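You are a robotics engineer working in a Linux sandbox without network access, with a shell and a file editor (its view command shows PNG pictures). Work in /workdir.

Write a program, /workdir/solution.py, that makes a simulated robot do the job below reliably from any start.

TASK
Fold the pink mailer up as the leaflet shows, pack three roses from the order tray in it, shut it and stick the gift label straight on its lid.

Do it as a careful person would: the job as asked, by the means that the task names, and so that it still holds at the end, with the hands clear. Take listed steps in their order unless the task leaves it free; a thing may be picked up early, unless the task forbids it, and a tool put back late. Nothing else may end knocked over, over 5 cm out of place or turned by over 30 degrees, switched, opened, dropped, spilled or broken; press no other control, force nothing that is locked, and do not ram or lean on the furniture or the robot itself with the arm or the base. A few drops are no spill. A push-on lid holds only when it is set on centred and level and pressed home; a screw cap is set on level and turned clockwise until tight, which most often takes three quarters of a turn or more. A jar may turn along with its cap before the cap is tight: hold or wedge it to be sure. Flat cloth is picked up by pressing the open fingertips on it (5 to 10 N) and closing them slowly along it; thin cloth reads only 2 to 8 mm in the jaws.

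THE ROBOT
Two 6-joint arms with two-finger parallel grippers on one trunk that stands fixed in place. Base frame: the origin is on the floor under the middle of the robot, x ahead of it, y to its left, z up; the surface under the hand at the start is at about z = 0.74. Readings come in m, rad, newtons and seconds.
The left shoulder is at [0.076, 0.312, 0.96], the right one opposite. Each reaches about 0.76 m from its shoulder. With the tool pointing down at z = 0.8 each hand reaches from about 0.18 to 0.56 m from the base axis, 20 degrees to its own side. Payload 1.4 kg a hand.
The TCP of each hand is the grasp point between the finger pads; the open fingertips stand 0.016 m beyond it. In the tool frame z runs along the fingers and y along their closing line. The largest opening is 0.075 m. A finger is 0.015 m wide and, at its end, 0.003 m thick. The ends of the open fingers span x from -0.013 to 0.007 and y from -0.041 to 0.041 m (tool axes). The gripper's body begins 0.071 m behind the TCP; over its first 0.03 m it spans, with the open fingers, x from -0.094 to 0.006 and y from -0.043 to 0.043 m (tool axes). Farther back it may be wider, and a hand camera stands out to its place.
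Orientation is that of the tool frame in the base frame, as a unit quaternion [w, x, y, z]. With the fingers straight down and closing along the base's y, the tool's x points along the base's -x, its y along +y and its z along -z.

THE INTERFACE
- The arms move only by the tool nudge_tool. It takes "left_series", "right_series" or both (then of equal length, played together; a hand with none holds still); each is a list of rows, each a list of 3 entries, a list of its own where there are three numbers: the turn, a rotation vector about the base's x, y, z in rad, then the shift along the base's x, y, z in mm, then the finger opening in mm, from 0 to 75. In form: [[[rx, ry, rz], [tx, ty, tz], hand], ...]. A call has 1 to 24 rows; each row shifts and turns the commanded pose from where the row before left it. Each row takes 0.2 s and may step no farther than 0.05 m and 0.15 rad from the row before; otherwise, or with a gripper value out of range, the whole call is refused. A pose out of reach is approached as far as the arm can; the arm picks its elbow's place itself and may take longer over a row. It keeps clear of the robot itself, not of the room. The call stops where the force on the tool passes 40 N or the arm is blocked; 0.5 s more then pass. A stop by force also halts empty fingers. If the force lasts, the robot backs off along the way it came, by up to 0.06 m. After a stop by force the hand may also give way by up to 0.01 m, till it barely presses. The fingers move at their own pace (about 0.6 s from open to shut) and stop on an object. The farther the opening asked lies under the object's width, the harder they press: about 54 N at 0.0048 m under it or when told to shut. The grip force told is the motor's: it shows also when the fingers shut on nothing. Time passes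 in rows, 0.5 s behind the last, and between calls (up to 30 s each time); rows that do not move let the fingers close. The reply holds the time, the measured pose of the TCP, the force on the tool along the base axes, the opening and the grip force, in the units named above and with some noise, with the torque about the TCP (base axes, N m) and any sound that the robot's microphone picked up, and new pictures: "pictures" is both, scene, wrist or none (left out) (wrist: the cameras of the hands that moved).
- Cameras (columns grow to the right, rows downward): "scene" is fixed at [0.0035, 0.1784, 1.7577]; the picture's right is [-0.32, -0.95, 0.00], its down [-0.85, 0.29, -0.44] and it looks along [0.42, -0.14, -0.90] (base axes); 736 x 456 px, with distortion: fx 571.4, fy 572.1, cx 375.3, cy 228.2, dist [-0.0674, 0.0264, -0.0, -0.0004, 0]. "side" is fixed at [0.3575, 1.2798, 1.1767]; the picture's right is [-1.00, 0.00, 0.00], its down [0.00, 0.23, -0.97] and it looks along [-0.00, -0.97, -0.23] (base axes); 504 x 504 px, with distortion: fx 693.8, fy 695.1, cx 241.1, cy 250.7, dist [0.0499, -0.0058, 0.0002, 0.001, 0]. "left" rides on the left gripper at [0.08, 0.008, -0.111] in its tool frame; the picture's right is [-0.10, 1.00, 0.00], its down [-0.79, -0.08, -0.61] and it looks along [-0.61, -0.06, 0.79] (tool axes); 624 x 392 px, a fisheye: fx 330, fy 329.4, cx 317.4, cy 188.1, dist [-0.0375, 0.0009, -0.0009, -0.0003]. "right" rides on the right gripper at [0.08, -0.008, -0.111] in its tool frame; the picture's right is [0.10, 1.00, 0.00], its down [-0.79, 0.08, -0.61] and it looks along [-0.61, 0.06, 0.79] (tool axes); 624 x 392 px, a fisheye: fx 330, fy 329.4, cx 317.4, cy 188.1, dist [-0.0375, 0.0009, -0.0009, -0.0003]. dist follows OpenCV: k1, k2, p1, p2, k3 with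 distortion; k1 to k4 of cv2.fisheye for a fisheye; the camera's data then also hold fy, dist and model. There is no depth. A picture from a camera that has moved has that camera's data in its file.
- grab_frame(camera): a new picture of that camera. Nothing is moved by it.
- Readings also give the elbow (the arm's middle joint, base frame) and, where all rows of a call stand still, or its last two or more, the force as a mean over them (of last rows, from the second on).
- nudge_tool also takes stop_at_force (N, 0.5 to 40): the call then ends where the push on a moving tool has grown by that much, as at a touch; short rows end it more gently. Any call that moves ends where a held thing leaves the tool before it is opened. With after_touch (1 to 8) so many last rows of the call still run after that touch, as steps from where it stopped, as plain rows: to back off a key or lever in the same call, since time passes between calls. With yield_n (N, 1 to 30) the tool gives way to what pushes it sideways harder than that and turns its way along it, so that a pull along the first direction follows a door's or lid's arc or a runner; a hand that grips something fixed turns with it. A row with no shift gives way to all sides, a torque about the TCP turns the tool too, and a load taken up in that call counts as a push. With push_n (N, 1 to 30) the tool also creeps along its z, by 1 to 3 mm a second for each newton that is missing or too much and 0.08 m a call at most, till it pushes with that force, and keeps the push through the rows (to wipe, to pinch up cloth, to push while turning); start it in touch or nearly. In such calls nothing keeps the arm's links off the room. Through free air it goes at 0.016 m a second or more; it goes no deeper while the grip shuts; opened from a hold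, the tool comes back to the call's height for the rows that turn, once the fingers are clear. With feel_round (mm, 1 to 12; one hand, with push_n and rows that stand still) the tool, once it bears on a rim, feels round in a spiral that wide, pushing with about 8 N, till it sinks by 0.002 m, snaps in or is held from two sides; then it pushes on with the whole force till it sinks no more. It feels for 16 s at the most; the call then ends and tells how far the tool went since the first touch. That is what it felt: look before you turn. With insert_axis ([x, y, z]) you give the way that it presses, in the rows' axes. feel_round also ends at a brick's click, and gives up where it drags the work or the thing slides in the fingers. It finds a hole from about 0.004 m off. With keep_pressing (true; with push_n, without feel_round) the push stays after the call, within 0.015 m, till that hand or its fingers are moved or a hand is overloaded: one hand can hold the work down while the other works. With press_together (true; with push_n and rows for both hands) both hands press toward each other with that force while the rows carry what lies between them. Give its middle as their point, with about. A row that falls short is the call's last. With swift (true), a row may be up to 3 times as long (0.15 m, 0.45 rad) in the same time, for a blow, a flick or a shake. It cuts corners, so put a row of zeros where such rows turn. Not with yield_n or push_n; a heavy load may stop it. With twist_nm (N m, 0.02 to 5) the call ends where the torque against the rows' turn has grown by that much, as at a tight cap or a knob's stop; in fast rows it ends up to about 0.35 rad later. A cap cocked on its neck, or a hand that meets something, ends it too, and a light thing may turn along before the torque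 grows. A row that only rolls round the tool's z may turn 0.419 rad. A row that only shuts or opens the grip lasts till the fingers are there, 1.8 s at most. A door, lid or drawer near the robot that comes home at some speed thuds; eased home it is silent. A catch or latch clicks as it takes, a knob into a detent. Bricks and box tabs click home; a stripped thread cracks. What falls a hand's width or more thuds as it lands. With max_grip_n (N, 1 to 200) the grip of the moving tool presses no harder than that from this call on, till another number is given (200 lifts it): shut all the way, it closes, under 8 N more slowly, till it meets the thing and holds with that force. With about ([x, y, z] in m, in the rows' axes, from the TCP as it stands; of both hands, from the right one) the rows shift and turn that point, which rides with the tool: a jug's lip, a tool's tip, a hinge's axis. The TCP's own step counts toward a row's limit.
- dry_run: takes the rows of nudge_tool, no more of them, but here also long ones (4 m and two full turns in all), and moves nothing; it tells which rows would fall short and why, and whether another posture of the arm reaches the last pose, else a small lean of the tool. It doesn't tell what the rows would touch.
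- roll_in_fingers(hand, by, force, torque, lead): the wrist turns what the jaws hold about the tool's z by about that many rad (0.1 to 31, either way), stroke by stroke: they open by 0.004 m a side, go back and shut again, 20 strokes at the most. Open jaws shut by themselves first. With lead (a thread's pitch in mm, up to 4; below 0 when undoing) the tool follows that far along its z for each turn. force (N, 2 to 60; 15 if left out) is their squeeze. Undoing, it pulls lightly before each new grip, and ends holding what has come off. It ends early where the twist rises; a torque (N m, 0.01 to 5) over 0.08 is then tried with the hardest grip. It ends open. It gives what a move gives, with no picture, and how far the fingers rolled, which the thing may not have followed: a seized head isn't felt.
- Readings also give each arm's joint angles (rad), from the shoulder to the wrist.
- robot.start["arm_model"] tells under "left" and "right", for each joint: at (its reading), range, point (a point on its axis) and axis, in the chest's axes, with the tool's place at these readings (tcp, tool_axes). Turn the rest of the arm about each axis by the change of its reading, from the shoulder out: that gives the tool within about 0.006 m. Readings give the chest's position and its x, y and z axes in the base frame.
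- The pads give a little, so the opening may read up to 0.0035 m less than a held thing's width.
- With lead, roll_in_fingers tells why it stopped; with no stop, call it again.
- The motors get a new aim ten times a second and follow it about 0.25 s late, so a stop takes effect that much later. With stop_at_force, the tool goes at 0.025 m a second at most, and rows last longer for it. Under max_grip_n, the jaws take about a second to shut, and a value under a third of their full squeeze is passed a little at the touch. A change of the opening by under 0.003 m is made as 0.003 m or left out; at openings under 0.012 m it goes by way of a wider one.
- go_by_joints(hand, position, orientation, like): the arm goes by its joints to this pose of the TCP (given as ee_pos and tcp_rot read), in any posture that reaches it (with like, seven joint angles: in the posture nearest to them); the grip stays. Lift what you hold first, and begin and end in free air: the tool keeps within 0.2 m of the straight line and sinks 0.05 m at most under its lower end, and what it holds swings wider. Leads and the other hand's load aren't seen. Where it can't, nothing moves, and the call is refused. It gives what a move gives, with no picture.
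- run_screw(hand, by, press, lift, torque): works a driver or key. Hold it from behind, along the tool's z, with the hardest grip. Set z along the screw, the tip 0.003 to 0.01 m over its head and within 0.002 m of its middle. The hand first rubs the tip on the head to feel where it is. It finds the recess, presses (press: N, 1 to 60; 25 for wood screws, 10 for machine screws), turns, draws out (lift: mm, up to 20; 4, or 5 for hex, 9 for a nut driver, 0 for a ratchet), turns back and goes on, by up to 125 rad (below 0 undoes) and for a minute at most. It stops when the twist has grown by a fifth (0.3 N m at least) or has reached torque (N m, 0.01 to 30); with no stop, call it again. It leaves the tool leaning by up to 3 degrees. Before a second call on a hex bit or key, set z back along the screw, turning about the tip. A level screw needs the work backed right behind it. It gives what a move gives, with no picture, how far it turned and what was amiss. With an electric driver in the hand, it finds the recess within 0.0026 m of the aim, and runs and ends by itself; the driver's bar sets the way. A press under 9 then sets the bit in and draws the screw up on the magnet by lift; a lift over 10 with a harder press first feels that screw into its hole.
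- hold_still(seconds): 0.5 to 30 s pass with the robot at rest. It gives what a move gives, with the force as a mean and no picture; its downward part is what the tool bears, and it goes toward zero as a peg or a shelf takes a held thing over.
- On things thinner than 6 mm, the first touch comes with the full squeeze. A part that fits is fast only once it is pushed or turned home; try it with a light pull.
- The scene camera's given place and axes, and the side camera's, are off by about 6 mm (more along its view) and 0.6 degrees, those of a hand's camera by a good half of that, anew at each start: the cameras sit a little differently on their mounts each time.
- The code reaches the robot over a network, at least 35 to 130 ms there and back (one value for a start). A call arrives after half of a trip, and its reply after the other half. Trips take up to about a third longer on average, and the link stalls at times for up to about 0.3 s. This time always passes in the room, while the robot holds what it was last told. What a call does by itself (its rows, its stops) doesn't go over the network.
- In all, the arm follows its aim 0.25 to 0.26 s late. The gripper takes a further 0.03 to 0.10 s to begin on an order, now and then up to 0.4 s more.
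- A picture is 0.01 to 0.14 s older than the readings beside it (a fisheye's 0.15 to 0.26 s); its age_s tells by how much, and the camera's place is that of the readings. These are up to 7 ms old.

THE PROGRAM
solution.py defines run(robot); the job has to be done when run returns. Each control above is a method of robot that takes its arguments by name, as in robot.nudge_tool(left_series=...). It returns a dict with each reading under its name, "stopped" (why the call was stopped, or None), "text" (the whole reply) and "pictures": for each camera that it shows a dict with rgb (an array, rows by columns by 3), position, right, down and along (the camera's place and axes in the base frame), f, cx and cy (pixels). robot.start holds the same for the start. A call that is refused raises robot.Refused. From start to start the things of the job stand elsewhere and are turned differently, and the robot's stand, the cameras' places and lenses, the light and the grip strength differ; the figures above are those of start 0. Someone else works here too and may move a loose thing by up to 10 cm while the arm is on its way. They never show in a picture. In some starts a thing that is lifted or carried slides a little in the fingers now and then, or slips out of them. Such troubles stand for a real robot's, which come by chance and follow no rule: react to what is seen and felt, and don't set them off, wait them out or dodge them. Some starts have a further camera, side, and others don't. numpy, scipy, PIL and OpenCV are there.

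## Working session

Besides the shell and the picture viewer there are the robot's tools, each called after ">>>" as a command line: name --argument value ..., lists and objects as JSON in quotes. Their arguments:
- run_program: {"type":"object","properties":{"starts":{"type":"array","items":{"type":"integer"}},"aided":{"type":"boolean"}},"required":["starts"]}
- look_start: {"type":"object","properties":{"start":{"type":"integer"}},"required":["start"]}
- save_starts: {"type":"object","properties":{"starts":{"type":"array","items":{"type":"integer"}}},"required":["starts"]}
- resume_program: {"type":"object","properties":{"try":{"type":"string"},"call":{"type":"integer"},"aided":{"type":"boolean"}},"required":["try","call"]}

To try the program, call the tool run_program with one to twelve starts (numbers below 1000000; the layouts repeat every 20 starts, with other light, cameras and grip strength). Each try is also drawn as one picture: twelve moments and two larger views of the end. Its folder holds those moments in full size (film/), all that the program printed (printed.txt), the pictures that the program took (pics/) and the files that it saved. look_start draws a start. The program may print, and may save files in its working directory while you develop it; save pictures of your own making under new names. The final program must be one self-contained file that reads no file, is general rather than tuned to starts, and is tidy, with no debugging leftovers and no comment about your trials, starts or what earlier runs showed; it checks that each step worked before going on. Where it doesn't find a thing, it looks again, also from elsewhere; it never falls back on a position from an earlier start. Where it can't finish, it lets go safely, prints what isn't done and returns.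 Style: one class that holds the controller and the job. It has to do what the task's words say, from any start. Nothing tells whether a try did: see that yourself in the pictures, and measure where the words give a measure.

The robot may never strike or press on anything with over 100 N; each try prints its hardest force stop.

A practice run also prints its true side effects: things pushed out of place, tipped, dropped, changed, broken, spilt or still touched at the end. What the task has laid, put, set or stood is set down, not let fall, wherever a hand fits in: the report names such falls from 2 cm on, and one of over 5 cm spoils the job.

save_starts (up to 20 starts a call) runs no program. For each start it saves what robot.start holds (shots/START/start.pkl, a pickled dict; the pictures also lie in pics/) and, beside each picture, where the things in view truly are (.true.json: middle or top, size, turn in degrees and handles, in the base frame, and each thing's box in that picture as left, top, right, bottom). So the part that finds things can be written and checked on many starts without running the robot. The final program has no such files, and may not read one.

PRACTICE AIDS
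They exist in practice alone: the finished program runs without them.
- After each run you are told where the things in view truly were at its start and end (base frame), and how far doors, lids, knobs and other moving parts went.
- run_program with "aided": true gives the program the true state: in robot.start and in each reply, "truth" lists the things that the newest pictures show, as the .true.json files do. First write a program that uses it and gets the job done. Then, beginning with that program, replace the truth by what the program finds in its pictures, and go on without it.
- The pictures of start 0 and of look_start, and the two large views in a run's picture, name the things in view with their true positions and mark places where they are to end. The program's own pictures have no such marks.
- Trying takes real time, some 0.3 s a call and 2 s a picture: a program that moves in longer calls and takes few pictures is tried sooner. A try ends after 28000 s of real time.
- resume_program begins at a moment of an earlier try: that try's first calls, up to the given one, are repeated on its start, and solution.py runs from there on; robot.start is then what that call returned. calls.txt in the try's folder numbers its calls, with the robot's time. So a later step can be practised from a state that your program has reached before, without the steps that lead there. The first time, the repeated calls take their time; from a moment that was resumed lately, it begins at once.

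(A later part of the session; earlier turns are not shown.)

View /workdir/tmp/a.png

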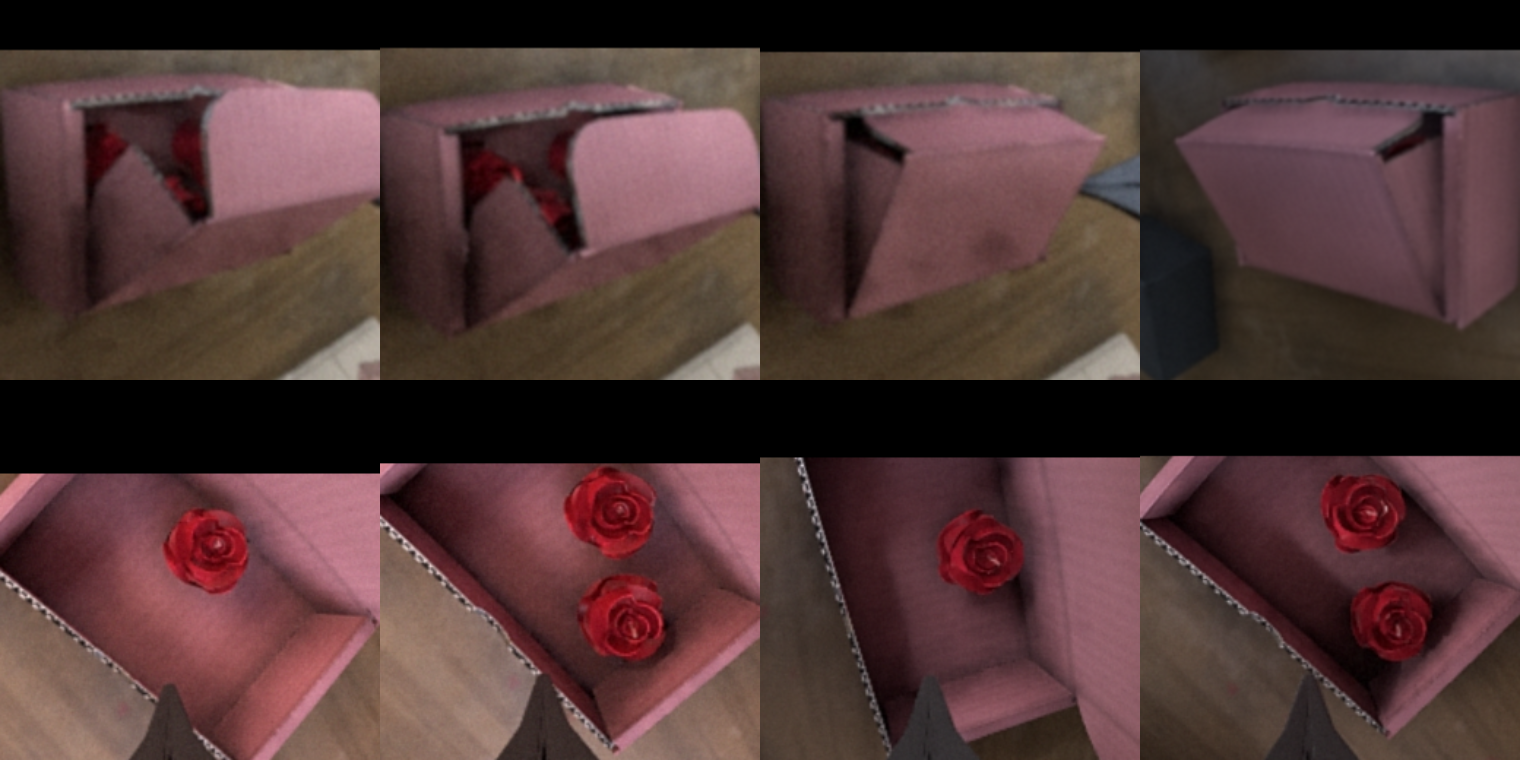

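```bash
cd /workdir && ls && wc -l src/* && cat src/a_head.py src/b_room.py
```

```text
dev
dry.py
ed.py
exp
lg
mk.py
mo
off.py
old
opt.py
pics
py
runs
shots
sm
solution.py
src
start0
tmp
   444 src/a_head.py
   142 src/b_room.py
   313 src/c_see.py
   121 src/d_fit.py
   313 src/f_fold.py
   366 src/g_job.py
   138 src/z_dev.py
  1837 total
"""Folds the pink mailer, packs three roses in it, shuts it and sticks the gift label on its lid.

Poses of the robot are in metres in the base frame. Places on the mailer are in millimetres in its own frame:
u toward the lid, v to the left, z up from the table. Angles of creases and of the hands are in degrees.
A hand's side is +1 (left) or -1 (right); its moves are written for the left hand and mirrored for the right.
"""
import re
from collections import namedtuple
from itertools import islice, product

import cv2
import numpy as np
from scipy.optimize import least_squares
from scipy.spatial.distance import cdist
from scipy.spatial.transform import Rotation

LEFT, RIGHT = 1, -1
FRONT, BACK = -1, 1
NAME = {LEFT: 'left', RIGHT: 'right'}
TABLE = 0.74

# The arm: joint ranges, motor stiffness, give behind the encoders, and the tool and camera on the wrist.
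DOWN = np.diag([-1., 1., -1.])
TOOL, CAMERA, SIGHT = np.array([[0.044, 0., 0.1663], [0.08, 0.008, -0.1107], [-0.3, 0., 0.95]])
JOINT_LOW = np.array([-2.5, -1.535, 0.45, -1.535, -1.535, -2.059])
JOINT_HIGH = np.array([2.5, 2.059, 3.054, 1.535, 1.535, 2.059])
STIFFNESS = np.array([80., 80., 80., 10., 10., 10.])
GIVE = np.array([.0005, .0006, .0006, .004, .005, .004])
USUAL_JOINTS, USUAL_LOAD = np.array([0, .7, 1.3, 1.1, 0, 0]), np.array([0, 8, 4.7, .4, 0, 0])
# How far each joint trails its command (usual value, spread): always, by friction, both with the load, by posture.
LAG = np.c_[np.zeros(6), [.006, .02, .015, .013, .01, .01], np.zeros(6), .09 / STIFFNESS, np.zeros(6)]
LAG_SPREAD = np.c_[[.008] * 6, [.005] * 6, .15 / STIFFNESS, .05 / STIFFNESS, [.004, .01, .01, .02, .01, .004]]
# Errors of the readings (usual value, spread): joint offsets, camera mount, sag, backlash, gains, stand.
ERROR = np.r_[np.zeros(18), -3.8e-3, -1.8e-3, -.7e-3, -1.2e-3, -1e-3, -1.4e-3, np.zeros(5), -.005, np.zeros(5)]
ERROR_SPREAD = np.r_[.01, .02, .02, .04, .025, .025, [.003] * 3, [.005] * 3, 1e-5, .002, .002, .01, .02, 1e-5,
                     [.001] * 6, [.004] * 6, [.007] * 3, .02, .02]
# The hand as balls (x, y, height over the fingertips, radius; mm): one finger, with its pad at y = 0, and the rest.
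FINGER = np.vstack([np.linspace((3, 1.5, 2, 2), (-7, 13, 66, 13), 8), np.linspace((-3, 1.5, 2, 2), (-38, 8, 42, 8), 7),
                    [(-55, 10, 55, 10), (-76, 13, 70, 13)]])
HAND = np.array([*product((-81, -56, -32, -7), (-30, 0, 30), (88,), (13,)), *product((-44,), (0,), (125, 155, 190), (32,)),
                 (81, 0, 134, 22), (50, 0, 135, 12), (20, 0, 135, 12)])
# Room that a thing takes up: its middle, its axes and its half sizes.
Block = namedtuple('Block', 'middle axes half')
TRUNK = Block(np.array([-0.1, 0., 0.4]), np.eye(3), np.array([0.265, 0.45, 0.455]))

# The mailer's panels: the panel it hangs on, the way it points when flat, and its crease's distance that way.
CREASES = {('wall', FRONT): ('base', (-1, 0), 54.), ('wall', BACK): ('base', (1, 0), 54.),
           'lid': (('wall', BACK), (1, 0), 111.3), 'tuck': ('lid', (1, 0), 215.5)}
for _side in (LEFT, RIGHT):
    CREASES.update({('ear', FRONT, _side): (('wall', FRONT), (0, _side), 85.),
                    ('ear', BACK, _side): (('wall', BACK), (0, _side), 85.),
                    ('outer', _side): ('base', (0, _side), 88.3),
                    ('top', _side): (('outer', _side), (0, _side), 145.3),
                    ('inner', _side): (('top', _side), (0, _side), 152.1),
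                    ('wing', _side): ('lid', (0, _side), 76.4)})
# Their outlines on the flat blank: the left halves of the middle panels, and the panels on the left.
HALVES = {'base': [(-54, 88.3), (54, 88.3)], ('wall', BACK): [(54, 85), (111.3, 85)],
          ('wall', FRONT): [(-101, 4), (-110.7, 11), (-110.7, 85), (-54, 85)], 'lid': [(111.3, 76.4), (215.5, 76.4)],
          'tuck': [(215.5, 73), (247, 72), (256, 69), (263, 62), (266.5, 52)]}
OUTLINE = {panel: np.array(half + [(u, -v) for u, v in half[::-1]]) for panel, half in HALVES.items()}
for _side in (LEFT, RIGHT):
    _ear = [(56.5, 85), (60, 134.5), (92, 134.5), (107, 110), (109, 85)]
    for _panel, _corners in {('ear', BACK): _ear, ('ear', FRONT): [(-u, v) for u, v in _ear[::-1]],
                             ('outer',): [(-55, 88.3), (-55, 145.3), (55, 145.3), (55, 88.3)],
                             ('top',): [(-51, 145.3), (-51, 152.1), (51, 152.1), (51, 145.3)],
                             ('inner',): [(-51, 152.1), (-48.5, 207), (48.5, 207), (51, 152.1)],
                             ('wing',): [(113, 76.4), (121, 96), (136, 111), (158, 125), (192, 125), (207, 76.4)]}.items():
        OUTLINE[(*_panel, _side)] = np.array(_corners[::_side]) * [1., _side]
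# Points round every panel, each with one just within it and one just ahead; their panels; whether the card is cut there.
_points, PANEL_MAP = [], np.full((600, 600), 255, np.uint8)
for _number, _corners in enumerate(OUTLINE.values()):
    cv2.fillPoly(PANEL_MAP, [np.int32(_corners + 300)], _number)
    for _ends in np.stack([_corners, np.roll(_corners, -1, 0)], 1):
        _length = np.linalg.norm(_ends[1] - _ends[0])
        _u, _v = (_ends[1] - _ends[0]) / _length
        _cut = not any(np.allclose(_ends @ way, distance) for _, way, distance in CREASES.values())
        for _point in np.linspace(*_ends, 2 * round(_length / 5) + 1)[1::2] + (0 if _cut else (-_v, _u)):
            _points.append((np.r_[_point, 0] + [(0, 0, 0), (2 * _v, -2 * _u, 0), (_u, _v, 0)], _number, _cut))
EDGE, EDGE_PANEL, EDGE_CUT = (np.stack(column, np.ndim(column[0]) // 2) for column in zip(*_points))
# How far (mm, degrees) the mailer may have changed unasked between two looks, and a camera (m, rad) may be off.
DRIFT, CAMERA_PLAY = {'u': 10, 'v': 10, 'turn': 5, 'tilt': 0.01, 'lift': 0.01}, np.repeat([0.001, 0.004], 3)

# The left half of the flat blank's rim, and the sides of the slots in it, each with the card on its right.
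RIM = [[(-110.7, 11), (-110.7, 85), (-109, 85), (-107, 110), (-92, 134.5), (-60, 134.5), (-55, 134.5), (-55, 145.3),
        (-51, 145.3), (-51, 152), (-48.5, 207), (48.5, 207), (51, 152), (51, 145.3), (55, 145.3), (55, 134.5),
        (60, 134.5), (92, 134.5), (107, 110), (109, 85), (114, 82), (121, 96), (136, 111), (158, 125), (192, 125),
        (207, 78), (215.5, 77.5), (215.5, 73), (247, 72), (256, 69), (263, 62), (266.5, 52), (266.5, 0)],
       [(17, 79.2), (39, 79.2)], [(39, 83.8), (17, 83.8)], [(-39, 79.2), (-17, 79.2)], [(-17, 83.8), (-39, 83.8)]]
LABEL_HEIGHT, LABEL_PLACE = 0.075, (2, -18, 58)
# Where a hand holds the blank down: the point, the hand's turn and the force.
ON_BASE, ON_FLAP = ((25, 15, 3), (0, -20, 30), 20), ((-20, 132, 3), (0, 0, 35), 25)
ON_RIDGE, ON_LEAF = ((0, 85.5, 61), (75, -15, 30), 12), ((0, 80, 61), (75, -15, 30), 20)
# Where the roses are to stand (u, v), with the spin and the lean of the hand that sets them there.
SLOTS = [(25, 0, 0, 45), (-3, -43, -115, 25), (-3, 43, -65, 25)]
# The stages (u, z) in which the label's near end is peeled off the feeder, and laid on the lid.
PEEL, LAY = [(-24, 9), (-22, 17), (-18, 28), (-13, 45), (-13, 80)], [(-20, 70), (-19, 42), (-19, 35), (-23, 22), (-26, 11)]

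# A picture with its camera's data, where that camera is, the pixels that the robot hides, and how unsure that place is.
View = namedtuple('View', 'picture position axes hidden play', defaults=[None, 1])
# Points on the panels' edges in a picture, the way out of the panel, the length in sight at each; the silhouette.
Edges = namedtuple('Edges', 'pixels outward length shape')
# A point of a hand's path: where the fingertip is, the tool's axes, the opening, the force that it exerts,
# which fingertip is meant (+1 or -1 along the tool's y, 0 for their middle), and the mm per row on the way there.
Way = namedtuple('Way', 'point axes gap force finger speed')


class Packer:
    """The controller and the job."""

    class Failed(Exception):
        """A step could not be done."""

    def __init__(self, robot):
        self.robot = robot
        self.reply = robot.start
        self.error = {side: ERROR.copy() for side in NAME}
        self.random = np.random.default_rng(0)
        self.lag, self.rests = {side: LAG.copy() for side in NAME}, {side: [] for side in NAME}
        self.command, self.aim, self.heading, self.way, self.opening = {}, {}, {}, {}, {}
        self.offset, self.load = {side: np.zeros(3) for side in NAME}, dict.fromkeys(NAME, 0)
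        for side in NAME:
            self.opening[side] = self.gap(side)
            self.resync(side)
        self.origin, self.yaw = np.array([0., 0., TABLE]), 0.
        self.fold, self.drift = dict.fromkeys([*CREASES, 'tilt', 'lift'], 0.), dict(DRIFT)
        self.things = {'trunk': TRUNK}
        self.scene_camera = self.label = self.front_limit = None
        self.roses, self.packed, self.taken_from, self.clicks = [], [], {}, 0

    # ------------------------------------------------------------------ kinematics

    @staticmethod
    def rot(axis, angle):
        """Rotations by these angles (rad) about the axis of that index."""
        turn, a, b = np.zeros((*np.shape(angle), 3, 3)), (axis + 1) % 3, (axis + 2) % 3
        turn[..., axis, axis] = 1
        turn[..., a, a] = turn[..., b, b] = np.cos(angle)
        turn[..., a, b], turn[..., b, a] = -np.sin(angle), np.sin(angle)
        return turn

    @staticmethod
    def unit(degrees):
        return np.cos(np.radians(degrees)), np.sin(np.radians(degrees))

    @staticmethod
    def matrix(vector):
        return cv2.Rodrigues(np.array(vector, float))[0]

    @staticmethod
    def vector(matrix):
        return Rotation.from_matrix(matrix).as_rotvec()

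    @staticmethod
    def shoulder(side):
        return np.array([0.06, 0.3 * side, 0.96])

    def chain(self, side, q):
        """The TCP, the tool's axes, and each joint's axis and a point on it, for one or many postures."""
        turn, lift, bend, pitch, yaw, roll = np.moveaxis(q, -1, 0)
        turn = self.rot(2, turn)
        pitch = turn @ self.rot(1, lift + bend + pitch - np.pi)
        upper = self.shoulder(side) + turn @ [0.02, 0, 0]
        elbow = upper + turn @ self.rot(1, lift) @ [0, 0, 0.264]
        fore = elbow + turn @ self.rot(1, lift + bend - np.pi / 2) @ [0.245, 0, 0.06]
        wrist = fore - 0.074 * pitch[..., 2]
        axes = pitch @ self.rot(0, yaw) @ self.rot(2, roll) @ DOWN
        return (wrist + axes @ TOOL, axes, np.stack([turn[..., 2], *[turn[..., 1]] * 3, pitch[..., 0], -axes[..., 2]], -2),
                np.stack([0 * upper + self.shoulder(side), upper, elbow, fore, wrist, wrist], -2))

    def solve(self, side, tcp, axes):
        """Joint angles for poses of the TCP (any leading dimensions); a stretched elbow where out of reach."""
        wrist = tcp - axes @ TOOL - self.shoulder(side)
        turn = np.arctan2(wrist[..., 1], wrist[..., 0])
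        c, s = np.cos(turn)[..., None], np.sin(turn)[..., None]
        m = axes @ DOWN
        ahead, across = c * m[..., 0, :] + s * m[..., 1, :], c * m[..., 1, :] - s * m[..., 0, :]
        pitch = np.arctan2(ahead[..., 2], m[..., 2, 2])
        x = np.hypot(wrist[..., 0], wrist[..., 1]) - 0.02 + 0.074 * np.sin(pitch)
        z = wrist[..., 2] + 0.074 * np.cos(pitch)
        upper, fore = 0.264, np.hypot(0.245, 0.06)
        bend = np.arccos(np.clip((x * x + z * z - upper ** 2 - fore ** 2) / (2 * upper * fore), -1, 0.974))
        lift = np.arctan2(x, z) - np.arctan2(fore * np.sin(bend), upper + fore * np.cos(bend))
        elbow = bend + np.arctan2(0.06, 0.245)
        return np.stack([turn, lift, elbow, pitch + np.pi - lift - elbow, -np.arcsin(np.clip(across[..., 2], -1, 1)),
                         np.arctan2(across[..., 0], across[..., 1])], -1)

    def jacobian(self, side, q):
        tcp, _, axis, point = self.chain(side, q)
        return np.hstack([np.cross(axis, tcp - point), axis]).T

    def weight(self, side, q):
        """Torque of the arm's weight about each joint."""
        _, axes, axis, p = self.chain(side, q)
        middle = np.array([p[0], (p[1] + p[2]) / 2, (p[2] + p[3]) / 2, 0.2 * p[3] + 0.8 * p[4], p[4],
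                           p[4] + axes @ [0.01, 0, 0.08]])
        mass = np.array([0, 1.47, 0.98, 0.47, 0.4, 0.6])[:, None]
        lever = np.cumsum((mass * middle)[::-1], 0)[::-1] - np.cumsum(mass[::-1], 0)[::-1] * p
        return 9.81 * (axis[:, 1] * lever[:, 0] - axis[:, 0] * lever[:, 1])

    def lag_terms(self, side, q, heading):
        load = self.weight(side, q)
        return np.c_[np.ones(6), heading * np.ones(6), load - USUAL_LOAD, heading * (np.abs(load) - USUAL_LOAD),
                     q - USUAL_JOINTS]

    def trail(self, side, q, heading):
        """How far the joints stay behind their commands when they last went this way (+1 or -1)."""
        return (self.lag_terms(side, q, heading) * self.lag[side]).sum(1)

    def learn_lag(self, side):
        """Fits the joints' lag anew to where the arm has lately come to rest in free air."""
        q = self.joints(side)
        self.rests[side].append((self.lag_terms(side, q, self.heading[side]), self.solve(side, *self.command[side]) - q))
        terms, lags = map(np.array, zip(*self.rests[side]))
        trust = 0.98 ** np.arange(len(lags))[::-1, None] * np.abs(terms[..., 1]) / 0.004
        for j in range(6):
            rows = np.vstack([terms[:, j] * trust[:, j, None], np.diag(1 / LAG_SPREAD[j])])
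            self.lag[side][j] = np.linalg.lstsq(rows, np.r_[lags[:, j] * trust[:, j], LAG[j] / LAG_SPREAD[j]], None)[0]

    def true_tool(self, side, q, heading, error):
        """Where the tool truly is at these readings."""
        q = (q + error[:6] + error[12:18] * self.weight(side, q) + error[18:24] * heading
             + error[24:30] * (q - USUAL_JOINTS))
        tcp, axes = self.chain(side, q)[:2]
        tilt = self.rot(0, error[33]) @ self.rot(1, error[34])
        return tilt @ (tcp - self.shoulder(side)) + self.shoulder(side) + error[30:33], tilt @ axes

    def true_camera(self, side, q, heading, error):
        tcp, axes = self.true_tool(side, q, heading, error)
        mount = self.rot(2, np.pi / 2 + 0.0982 * side) @ self.rot(0, -0.6593)
        return tcp + axes @ (error[6:9] + CAMERA * [1, side, 1]), axes @ self.matrix(error[9:12]) @ mount

    def joints_for(self, side, tcp, axes, heading):
        """The readings at which the tool truly has this pose."""
        ask, ask_axes = tcp, axes
        for _ in range(3):
            got, got_axes = self.true_tool(side, self.solve(side, ask, ask_axes), heading, self.error[side])
            ask, ask_axes = ask + tcp - got, axes @ got_axes.T @ ask_axes
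        return self.solve(side, ask, ask_axes)

    # ------------------------------------------------------------------ readings
< truncated lines 269-367 >
...and max(way.speed for way in goal.values()) > 8:
                shares = np.r_[shares[:-1], count - 0.45, count - 0.15, count]
            steps += [{side: self.between(last[side], goal[side], share / count) for side in paths}
                      for share in shares]
            last = goal
        return steps

    def bend(self, side, q, way):
        """How far the joints give under the force of this Way."""
        torque = self.jacobian(side, q).T @ np.r_[way.force, np.cross(way.point - self.tcp(way), way.force)]
        return torque * (1 / STIFFNESS + GIVE)

    def within_reach(self, side, way):
        """This Way, with the hand leaned and spun as far as the joints' ranges and the trunk make it necessary."""
        for _ in range(60):
            q = self.joints_for(side, self.tcp(way), way.axes, 0)
            over = q - np.clip(q, JOINT_LOW + 0.03, JOINT_HIGH - 0.03)
            if over.any():
                lean = -0.02 * np.sign(1 if over[2] < 0 else over[3]) * np.array([-np.sin(q[0]), np.cos(q[0]), 0])
            elif self.off_blocks(self.balls(side, q + self.bend(side, q, way), way.gap), [TRUNK]) < 9:
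                lean = (0, 0.02, 0)
            else:
                break
            way = way._replace(axes=self.matrix(lean) @ way.axes @ self.rot(2, 0.02 * np.sign(over[5])))
        return way

    def drive(self, side, way, state, final):
        """The command that puts the soft arm on this Way: led by the joints' friction and by the force asked."""
        aim, heading, _, opening, _ = state
        way = self.within_reach(side, way)
        if abs(way.gap - opening) >= 3 and (way.gap >= 12 or way.gap == 0 or final):
            opening = way.gap
        q = self.joints_for(side, self.tcp(way) + self.offset[side], way.axes, heading)
        new_heading = np.clip(heading + (q - aim) / 0.002, -1, 1)
        q = q - self.error[side][18:24] * (new_heading - heading)
        lead = self.trail(side, q, new_heading) + self.bend(side, q, way)
        command = self.chain(side, np.clip(q + lead, JOINT_LOW + 0.01, JOINT_HIGH - 0.01))[:2]
        return q, new_heading, command, opening, way

    def rows_for(self, steps):
        """Yields the rows of nudge_tool for these steps, each with the steps done and the hands' state after it."""
        state = {side: (self.aim[side], self.heading[side], self.command[side], self.opening[side], self.way[side])
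                 for side in steps[0]}
        for number, step in enumerate(steps):
            new = {side: self.drive(side, way, state[side], way.gap == steps[-1][side].gap)
                   for side, way in step.items()}
            shift = {side: new[side][2][0] - state[side][2][0] for side in step}
            turn = {side: self.vector(new[side][2][1] @ state[side][2][1].T) for side in step}
            parts = int(np.ceil(max(max(np.linalg.norm(shift[side]) / 0.049, np.linalg.norm(turn[side]) / 0.148, 0.1)
                                    for side in step)))
            for share in np.arange(1, parts + 1) / parts:
                row, after = {}, {}
                for side in step:
                    tcp, axes = state[side][2]
                    command = (tcp + shift[side] * share, self.matrix(turn[side] * share) @ axes)
                    row[side] = [(turn[side] / parts).tolist(), (shift[side] * 1000 / parts).tolist(),
                                 float(np.clip(new[side][3], 0, 75))]
                    after[side] = (*new[side][:2], command, *new[side][3:])
                yield row, number + share, after
            state = new

    def fall_short(self, side, row, distance, angle):
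        """Takes back the part of a row that the robot has left undone to keep clear of itself."""
        turn, shift = np.array(row[0]), np.array(row[1]) / 1000
        share = np.hypot(distance, 0.05 * angle) / max(np.linalg.norm([shift, 0.05 * turn]), 1e-4)
        tcp, axes = self.command[side]
        self.command[side] = tcp - share * shift, self.matrix(-share * turn) @ axes

    def move(self, paths, hold=0, **options):
        """Plays the paths ({side: Ways}) together; card that slides out of the fingers, or a jolt, does not end them."""
        steps = self.sample(paths)
        steps, bumps = steps + steps[-1:] * hold, 0
        while steps:
            rows, done, states = zip(*islice(self.rows_for(steps), 24))
            resting = {side: self.way[side] for side in NAME if side not in paths}
            self.reply = self.robot.nudge_tool(
                **{NAME[side] + '_series': [row[side] for row in rows] for side in steps[0]}, **options)
            text, stop = self.reply['text'], self.reply['stopped']
            self.clicks += text.count('click')
            last = min([len(rows), *map(int, re.findall(r'row (\d+)', text))]) - 1
            for side, state in states[last].items():
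                self.aim[side], self.heading[side], self.command[side], self.opening[side], self.way[side] = state
                for miss in re.findall(NAME[side] + r' hand out of reach.*?short by (\S+) m and (\S+) rad', text):
                    self.fall_short(side, rows[last][side], *map(float, miss))
                    done = np.ceil(done)
            if stop:
                for side in NAME:
                    self.resync(side)
                bumps += 'left the tool' not in stop
                if bumps > 2:
                    raise self.Failed('an arm has met something')
                steps, done = [{**resting, **step} for step in steps], np.ceil(done) - 1
            steps = steps[int(done[last]):]

    def go(self, side, *ways, **options):
        self.move({side: list(ways)}, **options)

    def wait(self, seconds):
        self.reply = self.robot.hold_still(seconds=seconds)

    def settle(self, side):
        """Leads the hand by what it has come to rest off its Way, till its next journey."""
        miss = self.way[side].point - self.to_base(self.tip(side))
        if 0.0035 < np.linalg.norm(miss) < 0.015:
            self.offset[side] = self.offset[side] + 0.6 * miss
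            self.go(side, self.way[side], hold=1)

    # ------------------------------------------------------------------ the mailer's shape

    def frame(self, panel, fold):
        """Rotation and shift that take a panel from the flat blank to its place at these crease angles."""
        if panel == 'base':
            turn, pivot = self.rot(1, np.radians(fold['tilt'])), np.array([54, 0, 1.5])
            return turn, pivot - turn @ pivot + [0, 0, fold['lift']]
        parent, (u, v), distance = CREASES[panel]
        turn, pivot = self.rot(abs(u), np.radians(fold[panel]) * (v - u)), np.array([u * distance, v * distance, 1.5])
        outer_turn, outer_shift = self.frame(parent, fold)
        return outer_turn @ turn, outer_turn @ (pivot - turn @ pivot) + outer_shift

    def spot(self, panel, point, changed=None):
        """Where a point of the flat blank is, with some creases at other angles than now."""
        turn, shift = self.frame(panel, {**self.fold, **(changed or {})})
        return np.asarray(point, float) @ turn.T + shift

    def panel_block(self, panel):
        low, high = np.r_[OUTLINE[panel].min(0), 0], np.r_[OUTLINE[panel].max(0), 3]
        return Block(self.to_base(self.spot(panel, (low + high) / 2)),
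                     self.rot(2, self.yaw) @ self.frame(panel, self.fold)[0], (high - low) / 2000)

    # ------------------------------------------------------------------ room to move

    def reach(self, side, tcp, axes):
        """The joint angles for poses of the TCP, and by how many mm (or half degrees) they are within reach."""
        q = self.solve(side, tcp, axes)
        miss = np.linalg.norm(self.chain(side, q)[0] - tcp, axis=-1)
        read = q - self.error[side][:6]
        return q, 115 * np.minimum((read - JOINT_LOW) * [1, 1, 0.45, 1, 1, 1], JOINT_HIGH - read).min(-1) - 1000 * miss

    def balls(self, side, q, gap):
        """Middles and radii of balls that fill the hand, its load and the forearm, for one or many postures."""
        tcp, axes, axis, point = self.chain(side, q)
        finger = FINGER + [0, gap / 2, 0, 0]
        hand = np.vstack([finger, finger * [1, -1, 1, 1], HAND, (0, 0, 14, self.load[side])]) / 1000
        parts = [tcp[..., None, :] + (hand[:, :3] * [1, 1, -1] + [0, 0, 0.016]) @ np.swapaxes(axes, -1, -2),
                 (point + 0.065 * axis)[..., 4:5, :], np.linspace(point[..., 3, :], point[..., 2, :], 6, axis=-2)]
        return np.concatenate(parts, -2), np.r_[hand[:, 3], [0.038] * 7]

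    def balls_at(self, side, way):
        return self.balls(side, self.solve(side, self.tcp(way), way.axes), way.gap)

    @staticmethod
    def off_blocks(balls, blocks):
        """The least distance (mm) of the balls from these Blocks; negative inside."""
        least = np.inf
        for middle, axes, half in blocks:
            x, y, z = np.abs(axes.T @ (balls[0].reshape(-1, 3) - middle).T) - half[:, None]
            outside = np.sqrt(np.maximum(x, 0) ** 2 + np.maximum(y, 0) ** 2 + np.maximum(z, 0) ** 2)
            least = np.minimum(least, outside + np.minimum(np.maximum(np.maximum(x, y), z), 0))
        return 1000 * (least.reshape(balls[0].shape[:-1]) - balls[1]).min(-1)

    @staticmethod
    def apart(balls, others):
        least = (cdist(balls[0].reshape(-1, 3), others[0]) - others[1]).min(1)
        return 1000 * (least.reshape(balls[0].shape[:-1]) - balls[1]).min(-1)

    def clearance(self, side, q, gap):
        """How far (mm) the arm is, in these postures, from the table, the things, the mailer and the other arm."""
        balls = self.balls(side, q, gap)
        return np.min([self.off_blocks(balls, [*self.things.values(), *map(self.panel_block, OUTLINE)]),
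                       1000 * (balls[0][..., 2] - balls[1] - TABLE).min(-1),
                       self.apart(balls, self.balls_at(-side, self.way[-side])) - 10], 0)

    def search(self, cost, guess, spread, rounds=4, count=60):
        """The values near the guess with the least cost, by ever narrower random draws."""
        best = np.array(guess, float)
        for scale in 0.6 ** np.arange(rounds):
            draws = np.vstack([best, best + self.random.normal(size=(count, len(best))) * spread * scale])
            best = draws[np.argmin(cost(draws))]
        return best

    def route(self, side, start, goal, gap):
        """Joint angles at the corners of a path between two postures that keeps well clear of everything."""
        tcp, axes = self.chain(side, np.array([start, goal]))[:2]

        def corners(draws):
            share, shift = np.clip(draws[:, :2, None], 0, 1), draws[:, 2:].reshape(-1, 2, 3)
            place, turn = self.chain(side, start + share * (goal - start))[:2]
            middle = np.clip(self.solve(side, place + shift, turn), JOINT_LOW + 0.1, JOINT_HIGH - 0.1)
            return np.concatenate([0 * middle[:, :1] + start, middle, 0 * middle[:, :1] + goal], 1)

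        def cost(draws):
            q = corners(draws)
            room = self.clearance(side, np.linspace(q[:, :-1], q[:, 1:], 25)[1::2], gap)
            length = np.linalg.norm(np.diff(q, axis=1) * [400, 400, 300, 200, 200, 60], axis=2)
            return (length * (1 + np.exp(np.minimum((24 - room) / 4, 12 - room / 4))).mean(0)).sum(1)
        straight = np.r_[1 / 3, 2 / 3, np.zeros(6)]
        if self.clearance(side, np.linspace(start, goal, 30), gap).min() > 25:
            return corners(straight[None])[0]
        guesses = np.array([straight] + [np.r_[0, 1, ([0, side * out, up] - back * axes[..., 2]).ravel()]
                                         for back, up, out in product((0, .04, .09), (0, .04, .09, .16), (0, .06, .13))])
        best = self.search(cost, guesses[np.argmin(cost(guesses))], np.r_[.2, .2, [.03] * 6], count=30)
        return corners(best[None])[0]

    def travel(self, side, way, hold=2):
        """Takes a hand through free air to this Way."""
        way, self.offset[side] = self.within_reach(side, way), np.zeros(3)
        start, goal = (self.solve(side, self.tcp(end), end.axes) for end in (self.way[side], way))
        corners, ways = self.route(side, start, goal, max(way.gap, self.way[side].gap)), []
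        for a, b in zip(corners, corners[1:]):
            ways += [self.posture(side, q, way.gap) for q in np.linspace(a, b, int(np.abs(b - a).max() / 0.25) + 2)[1:]]
        ways[0] = ways[0]._replace(gap=self.way[side].gap)
        self.go(side, *ways[:-1], way._replace(speed=30), hold=hold)
        if np.abs(goal - start).max() > 0.15:
            self.learn_lag(side)

    def hardship(self, side, tcp, axes, gap=30, ignored=()):
        """How awkward these poses of the TCP are: near the end of the arm's reach, or near to things."""
        q, spare = self.reach(side, tcp, axes)
        room = self.off_blocks(self.balls(side, q, gap), [self.things[name] for name in self.things if name not in ignored])
        return np.maximum(18 - spare, 0) ** 2 + np.maximum(22 - room, 0) ** 2

    def awkward(self, side, ways, *ignored):
        poses = np.array([self.tcp(way) for way in ways]), np.array([way.axes for way in ways])
        return self.hardship(side, *poses, ways[0].gap, ignored).max()

    def best_place(self, paths):
        """The origin and yaw of the mailer at which these paths, as (side, Ways), are easiest; None if it may stay."""
        rim = np.vstack([self.to_base(self.spot(panel, np.c_[points, np.ones(len(points))])) for panel, outline in OUTLINE.items()
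                         for points in (outline, (outline + np.roll(outline, 1, 0)) / 2)]) - self.origin
        things = [block for name, block in self.things.items() if name != 'trunk']

        def cost(draws):
            shift, turn = draws * [1, 1, 0], self.rot(2, draws[:, 2:])
            total = 300 * np.linalg.norm(draws * [1, 1, 0.1], axis=1)
            total += (1000 * np.maximum(self.front_limit - self.origin[0] - shift[:, 0], 0)) ** 2
            for share, wanted in ((0.3, 5), (0.65, 5), (1, 25)):
                points = self.origin + share * shift[:, None] + (self.rot(2, share * draws[:, 2:]) @ rim[..., None])[..., 0]
                total += np.maximum(wanted - self.off_blocks((points, 0), things), 0) ** 2
            for side, path in paths:
                ways = path[::-max(1, len(path) // 7)]
                tcp = np.array([self.tcp(way) + [0, 0, 0.0015 * way.force[2]] for way in ways]) - self.origin
                total += self.hardship(side, self.origin + shift[:, None] + (turn @ tcp[..., None])[..., 0],
                                       turn @ [way.axes for way in ways]).max(1)
            return total
        best = self.search(cost, np.zeros(3), np.array([0.05, 0.06, 0.25]), rounds=6)
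        now, then = cost(np.array([np.zeros(3), best]))
        self.last_score = now, then
        return (self.origin + best * [1, 1, 0], self.yaw + best[2]) if now > 1.2 * then + 40 else None
```

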